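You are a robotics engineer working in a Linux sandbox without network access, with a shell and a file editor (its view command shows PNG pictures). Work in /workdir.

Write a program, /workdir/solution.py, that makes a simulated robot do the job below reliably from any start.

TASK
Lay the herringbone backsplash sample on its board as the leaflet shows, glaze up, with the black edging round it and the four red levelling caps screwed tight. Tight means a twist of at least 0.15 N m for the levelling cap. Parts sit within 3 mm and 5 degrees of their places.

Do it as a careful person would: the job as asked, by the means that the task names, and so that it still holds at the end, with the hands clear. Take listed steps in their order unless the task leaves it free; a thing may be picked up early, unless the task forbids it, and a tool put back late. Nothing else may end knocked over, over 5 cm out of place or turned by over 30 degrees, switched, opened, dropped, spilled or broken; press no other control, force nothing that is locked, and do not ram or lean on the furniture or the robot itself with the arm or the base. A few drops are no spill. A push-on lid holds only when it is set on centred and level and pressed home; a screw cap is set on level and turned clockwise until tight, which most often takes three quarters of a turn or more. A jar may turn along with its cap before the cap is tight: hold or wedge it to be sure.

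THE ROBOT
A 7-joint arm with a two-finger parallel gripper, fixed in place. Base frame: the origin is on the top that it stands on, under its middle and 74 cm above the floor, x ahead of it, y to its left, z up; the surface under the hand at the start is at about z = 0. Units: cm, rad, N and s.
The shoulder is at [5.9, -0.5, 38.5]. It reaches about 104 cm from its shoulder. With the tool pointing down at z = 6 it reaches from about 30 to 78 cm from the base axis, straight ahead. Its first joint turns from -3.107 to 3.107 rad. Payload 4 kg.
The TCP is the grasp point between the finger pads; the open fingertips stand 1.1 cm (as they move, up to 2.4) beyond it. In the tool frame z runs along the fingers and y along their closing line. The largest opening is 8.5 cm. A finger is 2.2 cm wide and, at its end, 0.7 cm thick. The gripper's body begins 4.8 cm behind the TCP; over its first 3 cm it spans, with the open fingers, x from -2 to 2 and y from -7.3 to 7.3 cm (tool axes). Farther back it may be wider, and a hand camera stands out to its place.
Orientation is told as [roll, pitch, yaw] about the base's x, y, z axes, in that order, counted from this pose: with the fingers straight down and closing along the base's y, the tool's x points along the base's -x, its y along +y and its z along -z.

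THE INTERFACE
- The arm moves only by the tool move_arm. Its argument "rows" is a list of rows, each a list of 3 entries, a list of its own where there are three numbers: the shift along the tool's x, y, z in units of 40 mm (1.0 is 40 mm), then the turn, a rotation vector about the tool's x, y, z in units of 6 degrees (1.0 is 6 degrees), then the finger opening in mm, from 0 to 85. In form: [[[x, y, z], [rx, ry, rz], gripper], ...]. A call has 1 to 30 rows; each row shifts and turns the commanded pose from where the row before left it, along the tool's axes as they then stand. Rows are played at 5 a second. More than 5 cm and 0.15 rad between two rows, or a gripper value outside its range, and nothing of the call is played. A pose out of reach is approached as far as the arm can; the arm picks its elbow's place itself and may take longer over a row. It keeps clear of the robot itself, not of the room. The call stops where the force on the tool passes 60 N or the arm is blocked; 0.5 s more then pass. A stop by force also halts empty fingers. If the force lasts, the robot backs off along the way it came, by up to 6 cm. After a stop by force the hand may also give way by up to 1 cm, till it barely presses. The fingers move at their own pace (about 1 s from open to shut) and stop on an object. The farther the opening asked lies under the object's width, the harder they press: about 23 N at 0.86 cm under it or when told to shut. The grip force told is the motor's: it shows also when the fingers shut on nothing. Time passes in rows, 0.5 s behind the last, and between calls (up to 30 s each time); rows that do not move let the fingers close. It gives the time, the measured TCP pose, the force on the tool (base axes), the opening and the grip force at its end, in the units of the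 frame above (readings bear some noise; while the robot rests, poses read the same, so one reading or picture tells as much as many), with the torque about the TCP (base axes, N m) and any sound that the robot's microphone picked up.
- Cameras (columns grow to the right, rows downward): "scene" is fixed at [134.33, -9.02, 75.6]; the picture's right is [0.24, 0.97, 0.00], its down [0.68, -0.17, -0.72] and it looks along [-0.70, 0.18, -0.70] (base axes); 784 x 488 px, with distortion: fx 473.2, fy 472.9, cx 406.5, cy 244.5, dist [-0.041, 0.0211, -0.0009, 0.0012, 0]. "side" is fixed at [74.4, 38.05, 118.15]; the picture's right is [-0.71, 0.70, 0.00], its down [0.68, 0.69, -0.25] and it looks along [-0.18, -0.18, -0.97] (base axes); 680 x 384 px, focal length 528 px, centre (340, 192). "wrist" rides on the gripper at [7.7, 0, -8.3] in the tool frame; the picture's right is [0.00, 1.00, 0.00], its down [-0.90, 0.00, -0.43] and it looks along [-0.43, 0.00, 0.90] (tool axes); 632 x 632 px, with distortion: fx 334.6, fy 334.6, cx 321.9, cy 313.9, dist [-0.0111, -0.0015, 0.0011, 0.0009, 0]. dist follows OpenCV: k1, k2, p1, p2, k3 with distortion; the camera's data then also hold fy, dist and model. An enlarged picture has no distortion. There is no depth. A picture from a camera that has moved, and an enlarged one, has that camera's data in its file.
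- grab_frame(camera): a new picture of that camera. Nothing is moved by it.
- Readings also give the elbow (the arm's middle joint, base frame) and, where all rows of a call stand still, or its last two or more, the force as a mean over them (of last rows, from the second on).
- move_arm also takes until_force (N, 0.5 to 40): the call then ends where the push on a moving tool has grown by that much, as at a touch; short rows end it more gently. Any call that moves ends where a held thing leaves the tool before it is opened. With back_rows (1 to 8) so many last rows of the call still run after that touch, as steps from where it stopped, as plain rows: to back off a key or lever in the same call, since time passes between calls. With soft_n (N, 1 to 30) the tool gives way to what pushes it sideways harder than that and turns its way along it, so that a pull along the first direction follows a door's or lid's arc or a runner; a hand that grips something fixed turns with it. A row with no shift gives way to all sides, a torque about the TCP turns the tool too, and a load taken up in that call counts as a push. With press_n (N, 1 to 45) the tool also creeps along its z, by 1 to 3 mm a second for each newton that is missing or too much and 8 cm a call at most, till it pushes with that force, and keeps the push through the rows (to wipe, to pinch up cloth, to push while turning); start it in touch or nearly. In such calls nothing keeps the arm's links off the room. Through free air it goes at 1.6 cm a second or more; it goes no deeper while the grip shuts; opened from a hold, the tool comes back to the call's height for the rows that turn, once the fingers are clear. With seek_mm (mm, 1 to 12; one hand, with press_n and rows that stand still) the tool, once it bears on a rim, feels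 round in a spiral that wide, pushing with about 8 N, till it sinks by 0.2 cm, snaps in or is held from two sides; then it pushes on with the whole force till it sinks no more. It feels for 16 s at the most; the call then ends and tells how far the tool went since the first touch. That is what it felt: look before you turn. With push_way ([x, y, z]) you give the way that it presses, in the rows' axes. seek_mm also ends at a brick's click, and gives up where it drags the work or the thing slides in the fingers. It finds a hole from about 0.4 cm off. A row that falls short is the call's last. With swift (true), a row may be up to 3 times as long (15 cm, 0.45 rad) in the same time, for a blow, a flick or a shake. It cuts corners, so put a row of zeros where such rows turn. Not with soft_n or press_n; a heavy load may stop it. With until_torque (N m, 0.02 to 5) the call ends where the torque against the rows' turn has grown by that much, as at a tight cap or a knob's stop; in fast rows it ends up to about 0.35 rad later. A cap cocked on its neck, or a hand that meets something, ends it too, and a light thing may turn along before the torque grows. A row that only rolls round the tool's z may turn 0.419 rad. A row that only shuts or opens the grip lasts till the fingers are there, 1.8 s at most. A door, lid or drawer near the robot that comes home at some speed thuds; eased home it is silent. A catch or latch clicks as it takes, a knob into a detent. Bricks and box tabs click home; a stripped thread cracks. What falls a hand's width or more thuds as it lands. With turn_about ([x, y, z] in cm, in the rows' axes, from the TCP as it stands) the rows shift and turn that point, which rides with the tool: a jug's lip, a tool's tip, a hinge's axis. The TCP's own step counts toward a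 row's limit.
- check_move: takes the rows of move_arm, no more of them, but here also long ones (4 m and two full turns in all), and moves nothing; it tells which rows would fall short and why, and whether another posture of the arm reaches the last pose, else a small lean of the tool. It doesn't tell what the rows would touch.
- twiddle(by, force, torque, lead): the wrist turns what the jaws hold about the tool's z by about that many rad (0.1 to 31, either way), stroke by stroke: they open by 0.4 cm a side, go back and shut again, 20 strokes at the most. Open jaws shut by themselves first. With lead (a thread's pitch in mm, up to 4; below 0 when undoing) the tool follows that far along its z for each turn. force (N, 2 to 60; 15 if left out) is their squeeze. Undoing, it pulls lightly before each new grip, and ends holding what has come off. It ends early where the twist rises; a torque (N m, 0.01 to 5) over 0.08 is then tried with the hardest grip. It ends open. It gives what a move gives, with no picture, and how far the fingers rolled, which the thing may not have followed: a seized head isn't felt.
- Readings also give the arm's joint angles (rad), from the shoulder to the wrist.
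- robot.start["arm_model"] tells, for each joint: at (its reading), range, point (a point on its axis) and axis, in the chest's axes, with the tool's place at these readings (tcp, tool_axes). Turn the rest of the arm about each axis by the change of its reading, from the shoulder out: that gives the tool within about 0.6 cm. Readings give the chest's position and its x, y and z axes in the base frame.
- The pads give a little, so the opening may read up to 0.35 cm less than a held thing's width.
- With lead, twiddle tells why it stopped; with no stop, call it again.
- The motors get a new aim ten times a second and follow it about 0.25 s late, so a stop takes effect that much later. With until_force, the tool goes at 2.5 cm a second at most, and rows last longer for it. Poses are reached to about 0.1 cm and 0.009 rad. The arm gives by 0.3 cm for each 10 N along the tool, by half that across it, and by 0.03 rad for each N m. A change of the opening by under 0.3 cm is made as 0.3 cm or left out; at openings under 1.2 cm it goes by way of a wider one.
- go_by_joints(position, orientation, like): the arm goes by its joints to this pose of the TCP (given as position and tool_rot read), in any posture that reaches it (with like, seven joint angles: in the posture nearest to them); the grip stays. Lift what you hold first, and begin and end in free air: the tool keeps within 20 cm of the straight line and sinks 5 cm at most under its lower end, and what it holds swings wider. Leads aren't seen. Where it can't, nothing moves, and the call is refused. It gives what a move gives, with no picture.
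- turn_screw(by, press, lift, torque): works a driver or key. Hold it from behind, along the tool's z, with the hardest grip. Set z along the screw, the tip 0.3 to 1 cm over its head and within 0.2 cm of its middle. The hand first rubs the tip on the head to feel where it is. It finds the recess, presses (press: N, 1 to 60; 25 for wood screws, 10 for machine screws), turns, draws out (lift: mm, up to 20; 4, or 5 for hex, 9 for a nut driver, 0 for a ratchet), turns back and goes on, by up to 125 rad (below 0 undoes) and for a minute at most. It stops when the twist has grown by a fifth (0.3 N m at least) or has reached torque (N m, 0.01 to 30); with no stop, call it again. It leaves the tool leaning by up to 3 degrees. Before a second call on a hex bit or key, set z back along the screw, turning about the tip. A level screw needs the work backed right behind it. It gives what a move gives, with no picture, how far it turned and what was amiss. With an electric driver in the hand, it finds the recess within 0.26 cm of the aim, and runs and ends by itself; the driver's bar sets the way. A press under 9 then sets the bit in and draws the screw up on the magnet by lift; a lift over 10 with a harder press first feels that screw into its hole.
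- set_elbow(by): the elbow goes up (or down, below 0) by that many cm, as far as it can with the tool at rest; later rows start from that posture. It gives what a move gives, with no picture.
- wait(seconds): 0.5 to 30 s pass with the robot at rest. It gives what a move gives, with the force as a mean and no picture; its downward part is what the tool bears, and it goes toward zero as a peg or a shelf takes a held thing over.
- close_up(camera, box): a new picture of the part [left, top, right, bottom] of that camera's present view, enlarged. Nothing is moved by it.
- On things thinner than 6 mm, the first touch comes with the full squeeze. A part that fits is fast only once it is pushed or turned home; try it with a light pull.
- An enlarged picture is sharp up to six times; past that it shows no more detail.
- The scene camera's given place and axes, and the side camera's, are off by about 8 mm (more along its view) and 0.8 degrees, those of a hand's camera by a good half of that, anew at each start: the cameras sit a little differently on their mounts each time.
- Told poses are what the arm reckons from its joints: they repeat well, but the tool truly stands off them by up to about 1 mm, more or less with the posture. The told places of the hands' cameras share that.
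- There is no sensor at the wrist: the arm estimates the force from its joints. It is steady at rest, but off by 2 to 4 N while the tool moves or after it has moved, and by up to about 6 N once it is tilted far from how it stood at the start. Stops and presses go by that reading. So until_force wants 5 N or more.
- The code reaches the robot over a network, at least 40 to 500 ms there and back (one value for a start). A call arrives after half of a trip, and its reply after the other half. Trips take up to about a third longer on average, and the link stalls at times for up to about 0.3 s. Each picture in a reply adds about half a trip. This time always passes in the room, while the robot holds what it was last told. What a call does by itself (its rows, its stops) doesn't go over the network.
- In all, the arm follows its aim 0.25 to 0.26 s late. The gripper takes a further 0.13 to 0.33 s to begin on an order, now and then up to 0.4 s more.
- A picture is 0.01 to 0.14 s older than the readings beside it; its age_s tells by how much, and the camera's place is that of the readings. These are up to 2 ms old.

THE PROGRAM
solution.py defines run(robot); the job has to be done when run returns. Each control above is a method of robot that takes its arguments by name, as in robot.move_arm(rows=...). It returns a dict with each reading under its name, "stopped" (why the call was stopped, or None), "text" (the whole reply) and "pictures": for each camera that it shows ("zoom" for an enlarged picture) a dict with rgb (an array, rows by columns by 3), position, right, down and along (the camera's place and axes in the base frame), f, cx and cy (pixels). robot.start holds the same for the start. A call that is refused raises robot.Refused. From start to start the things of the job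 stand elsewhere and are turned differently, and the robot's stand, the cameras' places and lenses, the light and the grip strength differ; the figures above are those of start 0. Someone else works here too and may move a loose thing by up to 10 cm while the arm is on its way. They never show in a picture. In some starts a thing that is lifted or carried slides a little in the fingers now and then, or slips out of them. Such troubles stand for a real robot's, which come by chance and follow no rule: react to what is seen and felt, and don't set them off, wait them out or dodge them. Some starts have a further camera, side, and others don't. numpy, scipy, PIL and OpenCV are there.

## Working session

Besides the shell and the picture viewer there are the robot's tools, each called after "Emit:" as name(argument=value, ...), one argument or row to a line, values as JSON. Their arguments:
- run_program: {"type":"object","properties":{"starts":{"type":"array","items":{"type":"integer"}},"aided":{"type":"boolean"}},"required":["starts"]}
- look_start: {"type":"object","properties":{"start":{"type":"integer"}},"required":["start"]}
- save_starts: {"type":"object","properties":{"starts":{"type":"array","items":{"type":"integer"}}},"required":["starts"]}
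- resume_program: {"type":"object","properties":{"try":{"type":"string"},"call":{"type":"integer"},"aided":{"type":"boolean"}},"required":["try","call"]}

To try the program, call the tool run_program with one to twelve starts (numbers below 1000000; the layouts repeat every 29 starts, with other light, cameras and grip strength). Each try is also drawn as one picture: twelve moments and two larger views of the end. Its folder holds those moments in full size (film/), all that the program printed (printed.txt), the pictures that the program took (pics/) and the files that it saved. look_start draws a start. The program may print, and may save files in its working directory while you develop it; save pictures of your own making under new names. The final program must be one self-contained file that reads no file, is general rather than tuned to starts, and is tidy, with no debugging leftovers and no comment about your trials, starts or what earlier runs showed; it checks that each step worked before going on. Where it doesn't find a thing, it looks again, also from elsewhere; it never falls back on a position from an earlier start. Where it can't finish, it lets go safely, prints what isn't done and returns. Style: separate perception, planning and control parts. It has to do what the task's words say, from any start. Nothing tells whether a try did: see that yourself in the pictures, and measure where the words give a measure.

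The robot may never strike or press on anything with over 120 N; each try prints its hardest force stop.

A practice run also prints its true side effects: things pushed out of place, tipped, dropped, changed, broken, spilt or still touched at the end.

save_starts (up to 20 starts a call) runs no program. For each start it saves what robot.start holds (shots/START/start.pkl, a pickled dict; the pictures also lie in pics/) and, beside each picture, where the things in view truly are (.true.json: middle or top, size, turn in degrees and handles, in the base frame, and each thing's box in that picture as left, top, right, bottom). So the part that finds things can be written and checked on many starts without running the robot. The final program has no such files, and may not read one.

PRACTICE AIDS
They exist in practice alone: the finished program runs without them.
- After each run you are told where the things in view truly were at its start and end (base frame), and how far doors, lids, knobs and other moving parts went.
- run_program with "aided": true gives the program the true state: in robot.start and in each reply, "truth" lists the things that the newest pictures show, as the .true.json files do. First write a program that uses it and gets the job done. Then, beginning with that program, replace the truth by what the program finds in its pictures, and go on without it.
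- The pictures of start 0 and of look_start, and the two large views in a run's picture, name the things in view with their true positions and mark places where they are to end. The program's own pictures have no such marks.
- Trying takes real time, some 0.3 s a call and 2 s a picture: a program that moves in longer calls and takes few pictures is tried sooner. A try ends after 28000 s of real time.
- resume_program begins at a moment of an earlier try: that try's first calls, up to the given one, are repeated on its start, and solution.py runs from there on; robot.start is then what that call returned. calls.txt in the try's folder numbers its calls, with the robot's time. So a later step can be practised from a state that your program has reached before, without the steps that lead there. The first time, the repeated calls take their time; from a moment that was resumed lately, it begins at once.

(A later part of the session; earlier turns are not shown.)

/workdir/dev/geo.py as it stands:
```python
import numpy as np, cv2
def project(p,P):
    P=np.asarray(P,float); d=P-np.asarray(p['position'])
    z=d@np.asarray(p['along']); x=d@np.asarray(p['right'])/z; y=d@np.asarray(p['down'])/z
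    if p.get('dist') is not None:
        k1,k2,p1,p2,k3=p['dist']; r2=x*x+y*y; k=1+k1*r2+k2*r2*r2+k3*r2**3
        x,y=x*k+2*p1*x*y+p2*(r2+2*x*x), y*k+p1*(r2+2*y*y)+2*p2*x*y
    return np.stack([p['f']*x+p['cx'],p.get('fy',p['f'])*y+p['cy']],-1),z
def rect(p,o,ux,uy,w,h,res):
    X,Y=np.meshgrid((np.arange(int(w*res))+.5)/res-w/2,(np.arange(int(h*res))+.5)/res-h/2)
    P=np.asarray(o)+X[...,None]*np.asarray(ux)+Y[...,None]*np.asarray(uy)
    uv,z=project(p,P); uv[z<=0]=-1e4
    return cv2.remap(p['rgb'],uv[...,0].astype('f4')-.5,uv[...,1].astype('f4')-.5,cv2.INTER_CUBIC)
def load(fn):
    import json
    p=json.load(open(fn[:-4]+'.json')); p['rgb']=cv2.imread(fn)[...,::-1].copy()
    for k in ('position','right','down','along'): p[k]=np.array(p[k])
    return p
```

```bash
cd /workdir; cat dev/shim.py; cat dev/build.py; cat dev/t13.py; cat dev/lib.py
```

```text
# ---- dev shim
import time as _t, os as _os, pickle as _pk, sys as _sys
_log=open('log.txt','w'); _n=[0]; _depth=[0]; _truth=[None]
def _f(v):
    if isinstance(v,Frame):
        if v.axes[2,2]<0:
            c=coordinates(v); return '<%.2f %.2f %.2f h%.2f p%.2f r%.2f>'%tuple(c)
        return '(%.2f %.2f %.2f|%.1f%s)'%(*v.origin,np.degrees(v.angle),' lean%.3f'%v.lean if v.lean>.002 else '')
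    if isinstance(v,Part): return v.kind.name+_f(v.frame)+'*'*v.astray
    if isinstance(v,Kind): return v.name
    if isinstance(v,Fit): return 'Fit%s s%.2f/%.2f'%(_f(v.frame),v.support,v.sighted)
    if isinstance(v,Move): return '%s %s hold%s o%.1f -> %s c%.1f'%('SLIDE' if v.track else 'NUDGE' if v.nudges else 'LAY' if v.place else 'SHIFT',_f(v.part),_f(v.hold),v.opening,_f(v.goal),v.cost)
    if isinstance(v,View): return 'view%s'%getattr(v,'n','')
    if isinstance(v,(float,np.floating)): return '%.3f'%v
    if isinstance(v,np.ndarray): return str(v.round(3).tolist()) if v.size<10 else 'arr'
    if isinstance(v,(list,tuple)): return '['+', '.join(map(_f,v))+']' if len(v)<8 else '[%d]'%len(v)
    if isinstance(v,(Job,Arm,Planner)): return ''
    return str(v)[:150]
def _say(*a): print(' '*_depth[0]+' '.join(a),file=_log,flush=True)
def _wrap(owner,name,args=True,enter=True,only=None):
    g=globals(); fn=g[name] if owner is None else getattr(owner,name)
    def w(*a,**k):
        if only and _sys._getframe(1).f_code.co_name not in only: return fn(*a,**k)
        txt=name+' '+(' '.join(map(_f,a)) if args else '')
        if enter: _say('>',txt)
        _depth[0]+=1; t=_t.process_time()
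        try: r=fn(*a,**k)
        except Hindered as e:
            _depth[0]-=1; _say('!',name,str(e)[:200]); raise
        _depth[0]-=1; t=_t.process_time()-t
        if r is not None or not enter: _say('=',name if enter else txt,'->',_f(r),'[%.1fs]'%t if t>1 else '')
        return r
    if owner is None: g[name]=w
    else: setattr(owner,name,w)
_do0=Arm._do
def _do(self,control,**k):
    _n[0]+=1; r=_do0(self,control,**k)
    if 'truth' in r and r.get('pictures'):
        tr=r['truth']; tr=tr['things'] if isinstance(tr,dict) else tr
        near=[t for t in tr if np.linalg.norm(np.array(t['centre'][:2])-self.pose.origin[:2])<9]
        _say('  truth',*['%s %s y%s t%s;'%(t['name'],t['centre'],t['yaw'],t.get('tilt')) for t in near])
    if control=='grab_frame': _say('#%d pic %s w%.2f'%(_n[0],k['camera'],self.width))
    else: _say('#%d'%_n[0],control[:5],'t%.0f'%r['time'],_f(self.pose),'F%s'%r['contact_force'],'M%.2f w%.2f'%(r['moment'][2],r['gripper_width']),'q3 %.2f q7 %.2f'%(r['joint angles'][2],r['joint angles'][6]),(r.get('stopped') or '')[:110],str(r.get('sound') or r.get('sounds') or ''))
    if control!='grab_frame' and (control!='move_arm' or r.get('stopped')): print('#%d'%_n[0],r['text'],file=_texts,flush=True)
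    return r
Arm._do=_do; _texts=open('texts.txt','w')
_look0=Arm.look
def _look(self):
    v=_look0(self); v.n=_n[0]; return v
Arm.look=_look
for _m in [m for m in vars(Job) if m[0]!='_' and m not in ('travel','look_at','look_at_part','look','look_at_board','without_load','lift','over_goal','act','work')]: _wrap(Job,_m,args=_m not in ('take_stock','calibrate'))
_wrap(Planner,'next_move',args=False,enter=False); _wrap(Arm,'twist',enter=False)
for _m in ('find_board','find_leaflet','calibrate','find_stray','board_is_at'): _wrap(None,_m,args=False,enter=False)
_jobs=[m for m in vars(Job) if m!='update']+['fit_held','board_is_at','is_in_place']
_wrap(None,'is_in_place',enter=False)
for _m in ('fit_part','fit_board','fit_resting'): _wrap(None,_m,enter=False,only=_jobs)
_ts=Job.take_stock
def _take(self,views):
    _ts(self,views)
    for p in self.scene.loose: _say('   ',_f(p),'%.2f'%p.score)
    _pk.dump(dict(board=vars(self.scene.board),leaflet=vars(self.scene.leaflet),loose=[(p.kind.name,vars(p.frame)) for p in self.scene.loose],error=self.arm.camera_error,views=[v.n for v in views]),open('stock%d.pkl'%_n[0],'wb'))
Job.take_stock=_take
_up=Job.update
def _update(self,view):
    before={p:(p.kind,p.frame) for p in self.scene.loose}; _up(self,view)
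    for p in self.scene.loose:
        if p not in before: _say('   new',_f(p),'%.2f'%p.score)
        elif np.linalg.norm(p.frame.origin-before[p][1].origin)>.3 or p.kind is not before[p][0]: _say('   moved',_f(before[p][1]),_f(p))
    for p in before:
        if p not in self.scene.loose: _say('   gone',_f(p))
Job.update=_update
if _os.path.exists('/workdir/dev/extra.py'): exec(open('/workdir/dev/extra.py').read())
"""python3 dev/build.py [final] -> solution.py"""
import sys,glob
src='\n\n'.join(open(f).read().rstrip('\n')+'\n' for f in sorted(glob.glob('/workdir/src/*.py')))
if 'final' not in sys.argv:
    import os
    src+='\n\n'+open('/workdir/dev/shim.py').read()
open('/workdir/solution.py','w').write(src)
print(len(src.splitlines()),'lines')
from t5 import *
st,sc=scene_of(0); pl=Planner(Linkage(st),sc)
cap=[p for p in sc.loose if p.kind is CAP][0]; print(fs(cap.frame))
for way in np.arange(0,6.28,.8):
  for lean in (1.78,0.4):
    cap.frame=Frame.level(48,42,1.5,way).nudged([0,0,0,0,lean,0]).nudged([0,0,-1.3,0,0,0]); cap.astray=True
    t=time.time(); m=pl.next_move(PLACES[-1])
    if m and m.part is cap: print('%.1f %.1f'%(way,lean),coordinates(m.first_pose).round(2),'low %.2f'%lowest_finger(m.first_pose,2.6),coordinates(m.goal*m.hold).round(2),'lean %.2f low %.2f'%(m.goal.lean,lowest_finger(m.goal*m.hold,2.6)),'%.1fs'%(time.time()-t))
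    else: print(way,lean,None)
import glob,sys,time
sys.path.insert(0,'/workdir/dev')
for _f in sorted(glob.glob('/workdir/src/*.py')): exec(compile(open(_f).read(),_f,'exec'))
import geo,truth
NAMES={'white tile':WHITE,'green tile':GREEN,'white half tile':WHITE_HALF,'green half tile':GREEN_HALF,'long black edging':LONG_EDGING,'short black edging':SHORT_EDGING}
def true_parts(s):
    out=[]
    for t in truth.things(s%29):
        if t['name'] in NAMES: out.append(Part(NAMES[t['name']],Frame.level(*t['centre'][:2],0,np.radians(t['yaw']))))
    return out
def true_board(s):
    t=[t for t in truth.things(s%29) if 'board' in t['name']][0]
    return Frame.level(*t['centre'][:2],0,np.radians(t['yaw']))*Frame.level(*-RIM_MIDDLE)
def hand_view(p,opening=8.5):
    v=View(p)
    mount=Frame(np.column_stack([[0,1,0],[-.9029,0,-.4298],[-.4298,0,.9029]]),np.array([7.7,0,-8.35]))
    v.tool=v.told*mount.inverse()
    return v.without(*[v.tool(s) for s in hand_solids(opening)])
def fs(f): return '(%.2f %.2f %.2f | %.1f)'%(*f.origin,np.degrees(f.angle))
import pickle,re,os
def run_views(run):
    """n -> View (calibrated, hand masked) for the wrist pictures of a run"""
    d=f'/workdir/runs/{run}'; st=sorted(glob.glob(d+'/stock*.pkl')); err=pickle.load(open(st[0],'rb'))['error'] if st else np.zeros(6)
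    calls=[(int(m[1]),float(m[2])) for m in re.finditer(r'#(\d+) pic wrist w([\d.]+)',open(d+'/log.txt').read())]
    files=[f for f in sorted(glob.glob(d+'/pics/*_wrist.png'),key=lambda f:int(os.path.basename(f).split('_')[0])) if not os.path.basename(f).startswith('000')]
    class Lazy(dict):
        def __missing__(self,n):
            i=[c[0] for c in calls].index(n); v=hand_view(geo.load(files[i]),calls[i][1]); v.camera=v.told.nudged(err); v.n=n; return v
    L=Lazy(); L.ns=[c[0] for c in calls]; L.widths=dict(calls); assert len(files)==len(calls),(len(files),len(calls)); return L
def stock(run):
    s=pickle.load(open(sorted(glob.glob(f'/workdir/runs/{run}/stock*.pkl'),key=lambda f:int(re.findall(r'\d+',f)[-1]))[0],'rb'))
    K={k.name:k for k in (*TILES,LONG_EDGING,SHORT_EDGING,CAP)}
    return Frame(**s['board']),Frame(**s['leaflet']),[Part(K[n],Frame(**f)) for n,f in s['loose']],s
def draw_fit(view,kind,frame,size=300,pad=1.2):
    eye=frame.local(view.camera.origin); P=cap_outline(eye) if kind is CAP else box_outline(kind,eye)
    c=view.project(frame(part_corners(kind,pad)))[0]; lo,hi=c.min(0),c.max(0); z=size/(hi-lo).max()
    M=np.array([[z,0,-lo[0]*z],[0,z,-lo[1]*z]]); im=view.rgb*(0.6+0.4*(view.open[...,None]>0))
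    im=cv2.warpAffine(im.astype(np.uint8)[...,::-1].copy(),M,(size,size),flags=cv2.INTER_CUBIC)
    for pts,_ in P:
        for u in view.project(frame(pts[[0,3,6]]))[0]: cv2.circle(im,tuple(np.rint((u-lo)*z).astype(int).tolist()),1,(255,0,255),-1)
    return im
```

```bash
cd /workdir && sed -n 1,380p src/b_perception.py
```

```text
# ======================================================================================================
# Perception
# ======================================================================================================

class View:
    """A picture, the camera that took it, and the pixels that are hidden by things near the camera."""

    def __init__(self, picture):
        self.rgb = np.asarray(picture["rgb"], np.float32)
        left, _, right = np.linalg.svd(np.column_stack([picture[k] for k in ("right", "down", "along")]))
        self.told = self.camera = Frame(left @ right, np.array(picture["position"], float))
        self.focal = np.array([picture["f"], picture.get("fy", picture["f"])])
        self.middle = np.array([picture["cx"], picture["cy"]]) - 0.5
        self.distortion = np.array(picture.get("dist", np.zeros(5)), float)
        self.open = np.full(self.rgb.shape[:2], 255, np.uint8)
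        self.tool = None

    def project(self, points, camera=None):
        """Pixels and depths of points in the base frame."""
        x, y, depth = np.moveaxis((camera or self.camera).local(points), -1, 0)
        x, y = x / np.maximum(depth, 0.3), y / np.maximum(depth, 0.3)
        k1, k2, p1, p2, k3 = self.distortion
        r2 = np.minimum(x * x + y * y, 2.5)
        gain = 1 + r2 * (k1 + r2 * (k2 + r2 * k3))
        cx, cy = np.clip(x, -1.5, 1.5), np.clip(y, -1.5, 1.5)
        bent = np.stack([x * gain + 2 * p1 * cx * cy + p2 * (r2 + 2 * cx * cx),
                         y * gain + p1 * (r2 + 2 * cy * cy) + 2 * p2 * cx * cy], axis=-1)
        return bent * self.focal + self.middle, depth

    def sample(self, points, blur=0.0):
        """The colours at points in the base frame, and whether each is in sight."""
        points = np.asarray(points, float)
        pixels, depth = self.project(points.reshape(len(points), -1, 3))
        pixels = np.where(depth[..., None] > 0.3, np.clip(pixels, -9, 9999), -9).astype(np.float32)
        rgb = cv2.GaussianBlur(self.rgb, (0, 0), blur) if blur > 0.3 else self.rgb
        colours = cv2.remap(rgb, pixels, None, cv2.INTER_LINEAR, borderMode=cv2.BORDER_REPLICATE)
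        seen = cv2.remap(self.open, pixels, None, cv2.INTER_LINEAR) == 255
        return colours.reshape(points.shape), seen.reshape(points.shape[:-1])

    def without(self, *solids):
        """This view with the convex solids, given by their corners, masked out."""
        view = copy.copy(self)
        view.open = self.open.copy()
        for corners in solids:
            local = self.camera.local(corners)
            near, far = local[local[:, 2] < 0.5], local[local[:, 2] >= 0.5]
            cuts = [a + (b - a) * (0.5 - a[2]) / (b[2] - a[2]) for a in near for b in far]
            if len(far):
                pixels = self.project(self.camera(np.vstack([far, *cuts])))[0]
                cv2.fillConvexPoly(view.open, cv2.convexHull(np.clip(pixels, -3e4, 3e4).astype(np.int32)), 0)
        return view


def hand_solids(opening):
    """The parts of the hand that the wrist camera sees, in the tool's frame, with a margin."""
    half, tip = opening / 2, fingertip(opening)
    solids = [box_corners((-3.9, 3.0), (-4.2, 4.2), (-9.0, -6.5))]
    for side in (-1, 1):
        pad = box_corners((-1.3, 1.3), (side * (half - 0.15), side * (half + 1.0)), (tip + 0.2, tip - 4.0))
        knuckle = box_corners((-1.7, 1.7), (side * (half - 0.2), side * (half + 3.2)), (tip - 3.6,))
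        root = box_corners((-2.2, 2.2), (side * 0.6, side * 7.6), (-7.0,))
        solids += [pad, np.vstack([knuckle, root])]
    return solids


def shades(rgb):
    """Lightness, greenness and yellowness, as logarithms so that differences ignore the exposure."""
    r, g, b = np.moveaxis(np.log(rgb + 12), -1, 0)
    return np.stack([(r + g + b) / 3, g - r, (r + g) / 2 - b], axis=-1)


class Plan:
    """A view redrawn from straight above, true to scale at one height."""

    def __init__(self, view, height, scale, centre=None, radius=None):
        above = view.camera.origin[2] - height
        ahead = view.camera.axes[:2, 2] * above * 0.5
        self.centre = view.camera.origin[:2] + ahead if centre is None else np.asarray(centre)[:2]
        self.scale, self.height = scale, height
        self.half = int((radius or min(1.3 * above, 64)) * scale)
        columns, rows = np.meshgrid(*[np.arange(2 * self.half + 1)] * 2)
        self.points = self.point(columns, rows)
        colours, self.seen = view.sample(self.points, blur=0.35 * view.focal[0] / above / scale)
        self.shades = shades(colours)

    def point(self, column, row, angle=0.0):
        """The place of a pixel of this plan, or of the plan as turned() gives it."""
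        local = np.stack([column - self.half, row - self.half, 0 * np.asarray(row)], axis=-1) / self.scale
        return Frame.level(*self.centre, self.height, angle)(local)

    def turned(self, image, angle):
        """The image with the direction `angle` along its rows."""
        turn = Frame.level(0, 0, 0, angle).axes[:2, :2]
        matrix = np.column_stack([turn, self.half - turn @ [self.half, self.half]])
        return cv2.warpAffine(image, matrix, image.shape[:2], flags=cv2.INTER_LINEAR | cv2.WARP_INVERSE_MAP)

    def shifted(self, image, along, across):
        """At each pixel, the image's value that many cm further on."""
        return np.roll(image, (-round(across * self.scale), -round(along * self.scale)), axis=(0, 1))

    def mean(self, image, along, across):
        return cv2.blur(image, (int(along * self.scale) | 1, int(across * self.scale) | 1))

    def disc(self, diameter):
        return cv2.getStructuringElement(cv2.MORPH_ELLIPSE, (int(diameter * self.scale) | 1,) * 2)

    def peaks(self, score, least, angle):
        """(score, frame on the table) for each local maximum of a turned score image."""
        rows, columns = np.nonzero((score > least) & (score >= cv2.dilate(score, np.ones((7, 7)))))
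        return [(float(score[r, c]), Frame.level(*self.point(c, r, angle)[:2], 0, angle))
                for r, c in zip(rows, columns)]


def best_apart(candidates, length, width):
    """Of (score, frame) pairs, the best ones whose middles lie outside each other's rectangle."""
    kept = []
    for score, frame in sorted(candidates, key=lambda c: -c[0]):
        if all(rectangle_distance(other, length, width, frame.origin) > 0 for _, other in kept):
            kept.append((score, frame))
    return kept


# ------------------------------------------------------------------------------------------ outlines

def edge_strength(colour, step):
    """How much an RGB step from inside to outside looks like the edge of a thing of that colour."""
    r, g, b = np.moveaxis(step, -1, 0)
    light = (r + g + b) / 3
    if colour == "white":
        return np.maximum(-light, 0.3 * light)
    if colour == "green":
        return 1.5 * np.maximum(r - g, 0) + 0.4 * np.abs(light)
    if colour == "red":
        return np.maximum(g - r, 0)
    if colour == "black":
        return np.maximum(light, 0)
    return np.maximum(b - r, 0) + 0.5 * np.maximum(-light, 0)


def side_pieces(start, end, normal, count):
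    """A straight edge as `count` pieces of sample points, each with its outward normal."""
    share = (np.arange(count)[:, None] + np.linspace(0.1, 0.9, 7)) / count
    points = np.asarray(start, float) + share[..., None] * np.subtract(end, start)
    return [(piece, np.array(normal, float)) for piece in points]


def box_outline(kind, eye):
    """The edges of a tile's top face, or an edging's contour, for an eye given in the part's frame."""
    half, pieces = np.array([kind.length, kind.width]) / 2, []
    for axis, sign in itertools.product((0, 1), (-1, 1)):
        normal, along = np.eye(3)[axis] * sign, np.eye(3)[1 - axis]
        shoulder = EDGING_SHOULDER if kind.shape == "edging" and axis == 1 else kind.height - 0.07
        faces_eye = eye @ normal > half[axis] and kind.shape == "edging"
        middle = normal * half[axis] + UP * (0.05 if faces_eye else shoulder)
        span = along * (half[1 - axis] - 0.35)
        count = int(np.clip(round(half[1 - axis] * 1.2), 2, 8))
        pieces += side_pieces(middle - span, middle + span, normal, count)
    return pieces


def cap_outline(eye):
    """The contour of a cap: its flange where the body leaves it free, and the far rim of its top."""
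    def off_axis(point, height):
        return np.linalg.norm((eye + (point - eye) * (height - eye[2]) / (point[2] - eye[2]))[:2])

    pieces, body, flange = [], CAP.grip_width / 2 - 0.03, CAP.width / 2
    for angle in np.linspace(0, 2 * np.pi, 24, endpoint=False):
        normal = direction(angle)
        arc = np.array([direction(angle + a) for a in np.linspace(-0.1, 0.1, 7)])
        low = arc * flange + UP * (0.03 if eye @ normal > flange else CAP_FLANGE)
        if min(off_axis(low[3], z) for z in np.linspace(0.7, CAP.height, 8)) > body + 0.1:
            pieces.append((low, normal))
        top = arc * body + UP * CAP.height
        if eye @ normal < body and off_axis(top[3], CAP_FLANGE) > flange + 0.15:
            pieces.append((top, normal))
    return pieces


def rim_outline(eye):
    """Of each strip of the board's rim, the upper edge that is turned away from the eye."""
    middle, pieces = np.array([*RIM_MIDDLE, RIM_TOP - 0.03]), []
    for axis, sign in itertools.product((0, 1), (-1, 1)):
        outward, along = np.eye(3)[axis] * sign, np.eye(3)[1 - axis] * RIM_INSIDE[1 - axis]
        beyond = (eye - middle) @ outward - RIM_INSIDE[axis] - RIM_WIDTH / 2
        edge = middle + outward * (RIM_INSIDE[axis] + (RIM_WIDTH if beyond < 0 else 0))
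        if abs(beyond) < 1.3 * (eye[2] - RIM_TOP):
            pieces += side_pieces(edge - along, edge + along, outward * (1 if beyond < 0 else -1), 10)
    return pieces


@dataclass
class Fit:
    frame: Frame
    support: float  # the share of the outline in sight that was found where the frame puts it
    sighted: float  # the share of the outline in sight


def fit_outline(view, pieces, colour, frame, spread, searched=(0, 1, 5)):
    """Moves a frame till the outline lies on the picture's edges.

    `spread` tells how far each of its six freedoms may be off. Those in `searched` are tried out on a
    grid first; a robust least-squares fit of all of them follows.
    """
    if len(pieces) < 4:
        return Fit(frame, 0.0, 0.0)
    points, normals = (np.array(part) for part in zip(*pieces))
    spread, change = np.array(spread, float), np.zeros(6)
    for searching in (True, False):
        now = frame.nudged(change)
        world, outward, middles = now(points), normals @ now.axes.T, points.mean(axis=1)
        pixels = view.project(now(middles))[0]
        across = (view.project(world[:, -1])[0] - view.project(world[:, 0])[0])[:, ::-1] * [1, -1]
        per_cm = ((view.project(now(middles) + 0.02 * outward)[0] - pixels) * across).sum(axis=1) / 0.02
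        across /= np.where(np.abs(per_cm) < 1e-6, 1e-6, per_cm)[:, None]
        slopes = np.stack([((view.project(frame.nudged(change + 1e-3 * unit)(middles))[0] - pixels)
                            * across).sum(axis=1) / 1e-3 for unit in np.eye(6)], axis=1)
        slopes = np.clip(slopes, -25, 25)
        grain = float(np.clip(np.median(np.linalg.norm(across, axis=1)), 0.04, 0.3))
        step, reach = grain / 2, 0.2 + 4 * grain
        if searching:
            reach += np.percentile(np.abs(slopes[:, searched]) @ spread[list(searched)], 90)
        offsets = np.arange(-round(reach / step), round(reach / step) + 1) * step
        colours, seen = view.sample(world[:, None] + offsets[None, :, None, None] * outward[:, None, None])
        profile, seen = colours.mean(axis=2), seen.all(axis=2)
        rise = sum(np.roll(profile, -k, axis=1) - np.roll(profile, k, axis=1) for k in (1, 2, 3)) / 3
        strength = edge_strength(colour, rise) / (profile.mean(axis=(1, 2))[:, None] + 30)
        seen = cv2.erode(seen.astype(np.uint8), np.ones((1, 7)), borderValue=0) > 0
        strength = (strength * seen).astype(np.float32)
        rows, window, start = np.arange(len(points)), 0.06 + 1.5 * grain, np.zeros(6)
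        if searching:
            start, coarseness = search_grid(strength, step, slopes, spread, searched)
            window += coarseness
        expected = slopes @ start
        nearby = np.abs(offsets - expected[:, None]) <= window
        peak = np.clip(np.argmax(strength * nearby, axis=1), 1, len(offsets) - 2)
        before, at, after = (strength[rows, peak + k] for k in (-1, 0, 1))
        found = offsets[peak] + step * np.clip((after - before) / (2 * (2 * at - before - after) + 1e-6), -1, 1)
        sighted = (seen | ~nearby).all(axis=1) & nearby.any(axis=1)
        usable = sighted & (at > 0.035) & (at >= np.maximum(before, after))
        noise, move = 0.02 + 0.5 * grain, start
        for _ in range(8):
            weights = usable / (noise ** 2 + (found - slopes @ move) ** 2)
            prior = 1 / np.maximum(spread, 1e-5) ** 2
            move = np.linalg.solve(slopes.T * weights @ slopes + np.diag(prior),
                                   slopes.T * weights @ found - prior * change)
        change = change + move
    agreeing = usable & (np.abs(found - slopes @ move) < 0.05 + grain)
    return Fit(frame.nudged(change), agreeing.sum() / max(sighted.sum(), 4), sighted.mean())


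def search_grid(strength, step, slopes, spread, searched):
    """The change of the searched freedoms that puts most of an outline on edges, and the grid's pitch."""
    sway = np.percentile(np.abs(slopes), 90, axis=0) * spread
    pitch = max(2 * step, sway[list(searched)].max() / 12)
    axes = [np.linspace(-1, 1, 2 * int(np.ceil(sway[i] / pitch)) + 1) * spread[i] if i in searched else [0.0]
            for i in range(6)]
    grid = np.stack(np.meshgrid(*axes), axis=-1).reshape(-1, 6)
    votes = cv2.dilate(strength / (strength + 0.2), np.ones((1, int(1.5 * pitch / step) | 1)))
    index = np.clip(np.rint(grid @ slopes.T / step).astype(int) + votes.shape[1] // 2, 0, votes.shape[1] - 1)
    score = votes[np.arange(len(votes)), index].mean(axis=1)
    score -= 0.01 * np.linalg.norm(grid / np.maximum(spread, 1e-5), axis=1)
    return grid[np.argmax(score)], pitch


def fit_part(view, kind, frame, spread, searched=(0, 1, 5)):
    eye = frame.local(view.camera.origin)
    pieces = cap_outline(eye) if kind is CAP else box_outline(kind, eye)
    return fit_outline(view, pieces, kind.colour, frame, spread, searched)


def fit_resting(view, kind, frame, slack):
    """Fits a part that lies level, up to `slack` from the frame."""
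    turn = 0.0 if kind is CAP else min(0.12, 2 * slack / kind.length)
    return fit_part(view, kind, frame, (slack, slack, 0, 0, 0, turn))


def fit_board(view, board, slack):
    pieces = rim_outline(board.local(view.camera.origin))
    return fit_outline(view, pieces, "wood", board, (slack, slack, 0, 0, 0, slack / 25))


def board_is_at(view, board):
    """Whether what a view shows of the rim is where the frame puts it."""
    fit = fit_board(view, board, 0.5)
    shift = np.linalg.norm(fit.frame.origin - board.origin)
    return fit.sighted < 0.12 or (fit.support > 0.45 and shift < 0.25)


# --------------------------------------------------------------------------------------------- parts

def face_and_ground(view, kind, frame):
    """The shades on a part's top, and the median shade of what lies round it."""
    x, y = np.meshgrid(np.linspace(-1, 1, 15), np.linspace(-1, 1, 9))
    half = np.array([kind.length / 2, kind.width / 2, 0])
    grid = np.stack([x, y, 0 * x], axis=-1).reshape(-1, 3)
    face, on_face = view.sample(frame(grid * (half - [0.3, 0.3, 0]) + UP * kind.height))
    ring = grid[np.abs(grid).max(axis=1) == 1] * (half + [1.0, 1.0, 0])
    ground, on_ground = view.sample(frame(ring))
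    if on_face.mean() < 0.4 or on_ground.mean() < 0.3:
        return None, None
    return shades(face[on_face]), np.median(shades(ground[on_ground]), axis=0)


def is_grey(shade):
    return abs(shade[1]) < 0.22 and abs(shade[2]) < 0.28 and shade[0] > 3.5


def is_red(shade):
    return (shade[..., 1] < -0.5) & (shade[..., 2] < -0.85 * shade[..., 1])


def tile_colour(view, kind, frame):
    """'green', 'white' or None. Glare can make a green tile look white, never the other way round."""
    face, ground = face_and_ground(view, kind, frame)
    if face is None:
        return None
    greenness = face[:, 1] - np.clip(ground[1], -0.08, 0.1)
    if np.percentile(greenness, 85) > 0.13 and np.percentile(greenness, 15) > -0.12:
        return "green"
    lighter = np.percentile(face[:, 0], 25) - ground[0]
    return "white" if lighter > 0.08 and is_grey(np.median(face, axis=0)) else None


def find_tiles(view, **region):
    """Tiles that lie at z = 0, found as rectangles of edges."""
    plan = Plan(view, 0.9, 4, **region)
    layers = np.ascontiguousarray(plan.shades[..., :2], np.float32)
    seen = cv2.erode(plan.seen.astype(np.float32), np.ones((3, 3)))
    slopes = [cv2.Sobel(layers, cv2.CV_32F, *order) / 4 * seen[..., None] for order in ((1, 0), (0, 1))]
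    candidates = {WHITE: [], WHITE_HALF: []}
    for angle in np.radians(np.arange(0, 180, 6)):
        c, s = np.cos(angle), np.sin(angle)
        along = np.linalg.norm(slopes[0] * c + slopes[1] * s, axis=2).astype(np.float32)
        across = np.linalg.norm(slopes[1] * c - slopes[0] * s, axis=2).astype(np.float32)
        excess = plan.turned(along - across, angle)
        ends, sides = np.maximum(excess, 0), np.maximum(-excess, 0)
        ends = plan.mean(cv2.dilate(ends / (ends + 0.07), np.ones((1, 3))), 0, 4)
        sides = plan.mean(cv2.dilate(sides / (sides + 0.07), np.ones((3, 1))), 4, 0)
        for kind, found in candidates.items():
            stretch = (kind.length - kind.width) / 2
            scores = [plan.shifted(ends, sign * kind.length / 2, 0) for sign in (-1, 1)]
            scores += [plan.shifted(sides, x, sign * kind.width / 2) for x in (-stretch, stretch) for sign in (-1, 1)]
            found += plan.peaks((np.min(scores, axis=0) + np.mean(scores, axis=0)) / 2, 0.55, angle)
    parts = []
    for size, found in candidates.items():
        for _, frame in best_apart(found, 3, 3)[:24]:
            colour = tile_colour(view, size, frame)
            if colour:
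                kind = next(k for k in TILES if k.colour == colour and k.length == size.length)
                fit = fit_resting(view, kind, frame, 0.7)
                if fit.support > 0.6 and fit.sighted > 0.7:
                    parts.append(Part(kind, fit.frame, fit.support))
    return parts


def find_edgings(view, **region):
    """Edgings that lie at z = 0, found as dark lines of the right length with bare ends."""
    plan = Plan(view, 0.8, 3, **region)
    light = np.ascontiguousarray(plan.shades[..., 0], np.float32)
    usual = cv2.morphologyEx(cv2.morphologyEx(light, cv2.MORPH_CLOSE, plan.disc(5)), cv2.MORPH_OPEN, plan.disc(9))
    dark = (np.clip((usual - light - 0.25) / 0.4, 0, 1) * plan.seen).astype(np.float32)
    bare = ((1 - dark) * plan.seen).astype(np.float32)
    candidates = {LONG_EDGING: [], SHORT_EDGING: []}
    for angle in np.radians(np.arange(0, 180, 2)):
        turned, free = plan.turned(dark, angle), plan.mean(plan.turned(bare, angle), 0.9, 0.9)
        line = plan.mean(cv2.dilate(turned, np.ones((3, 1))), 3, 0)
        for kind, found in candidates.items():
            half = kind.length / 2
            weakest = np.min([plan.shifted(line, x, 0) for x in np.linspace(1.7 - half, half - 1.7, 7)], axis=0)
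            ends = np.minimum(plan.shifted(free, half + 1.5, 0), plan.shifted(free, -half - 1.5, 0))
            found += plan.peaks(np.minimum(weakest, ends) * (0.5 + plan.mean(turned, kind.length, 1.4) / 2),
                                0.45, angle)
    parts = []
    for kind, found in candidates.items():
        for _, frame in best_apart(found, kind.length, 3.6)[:8]:
            fit = fit_part(view, kind, frame, (1.6, 0.9, 0, 0, 0, 0.04))
            face, ground = face_and_ground(view, kind, fit.frame)
            if fit.support > 0.55 and fit.sighted > 0.7 and face is not None and is_grey(ground):
                parts.append(Part(kind, fit.frame, fit.support))
    return parts
```

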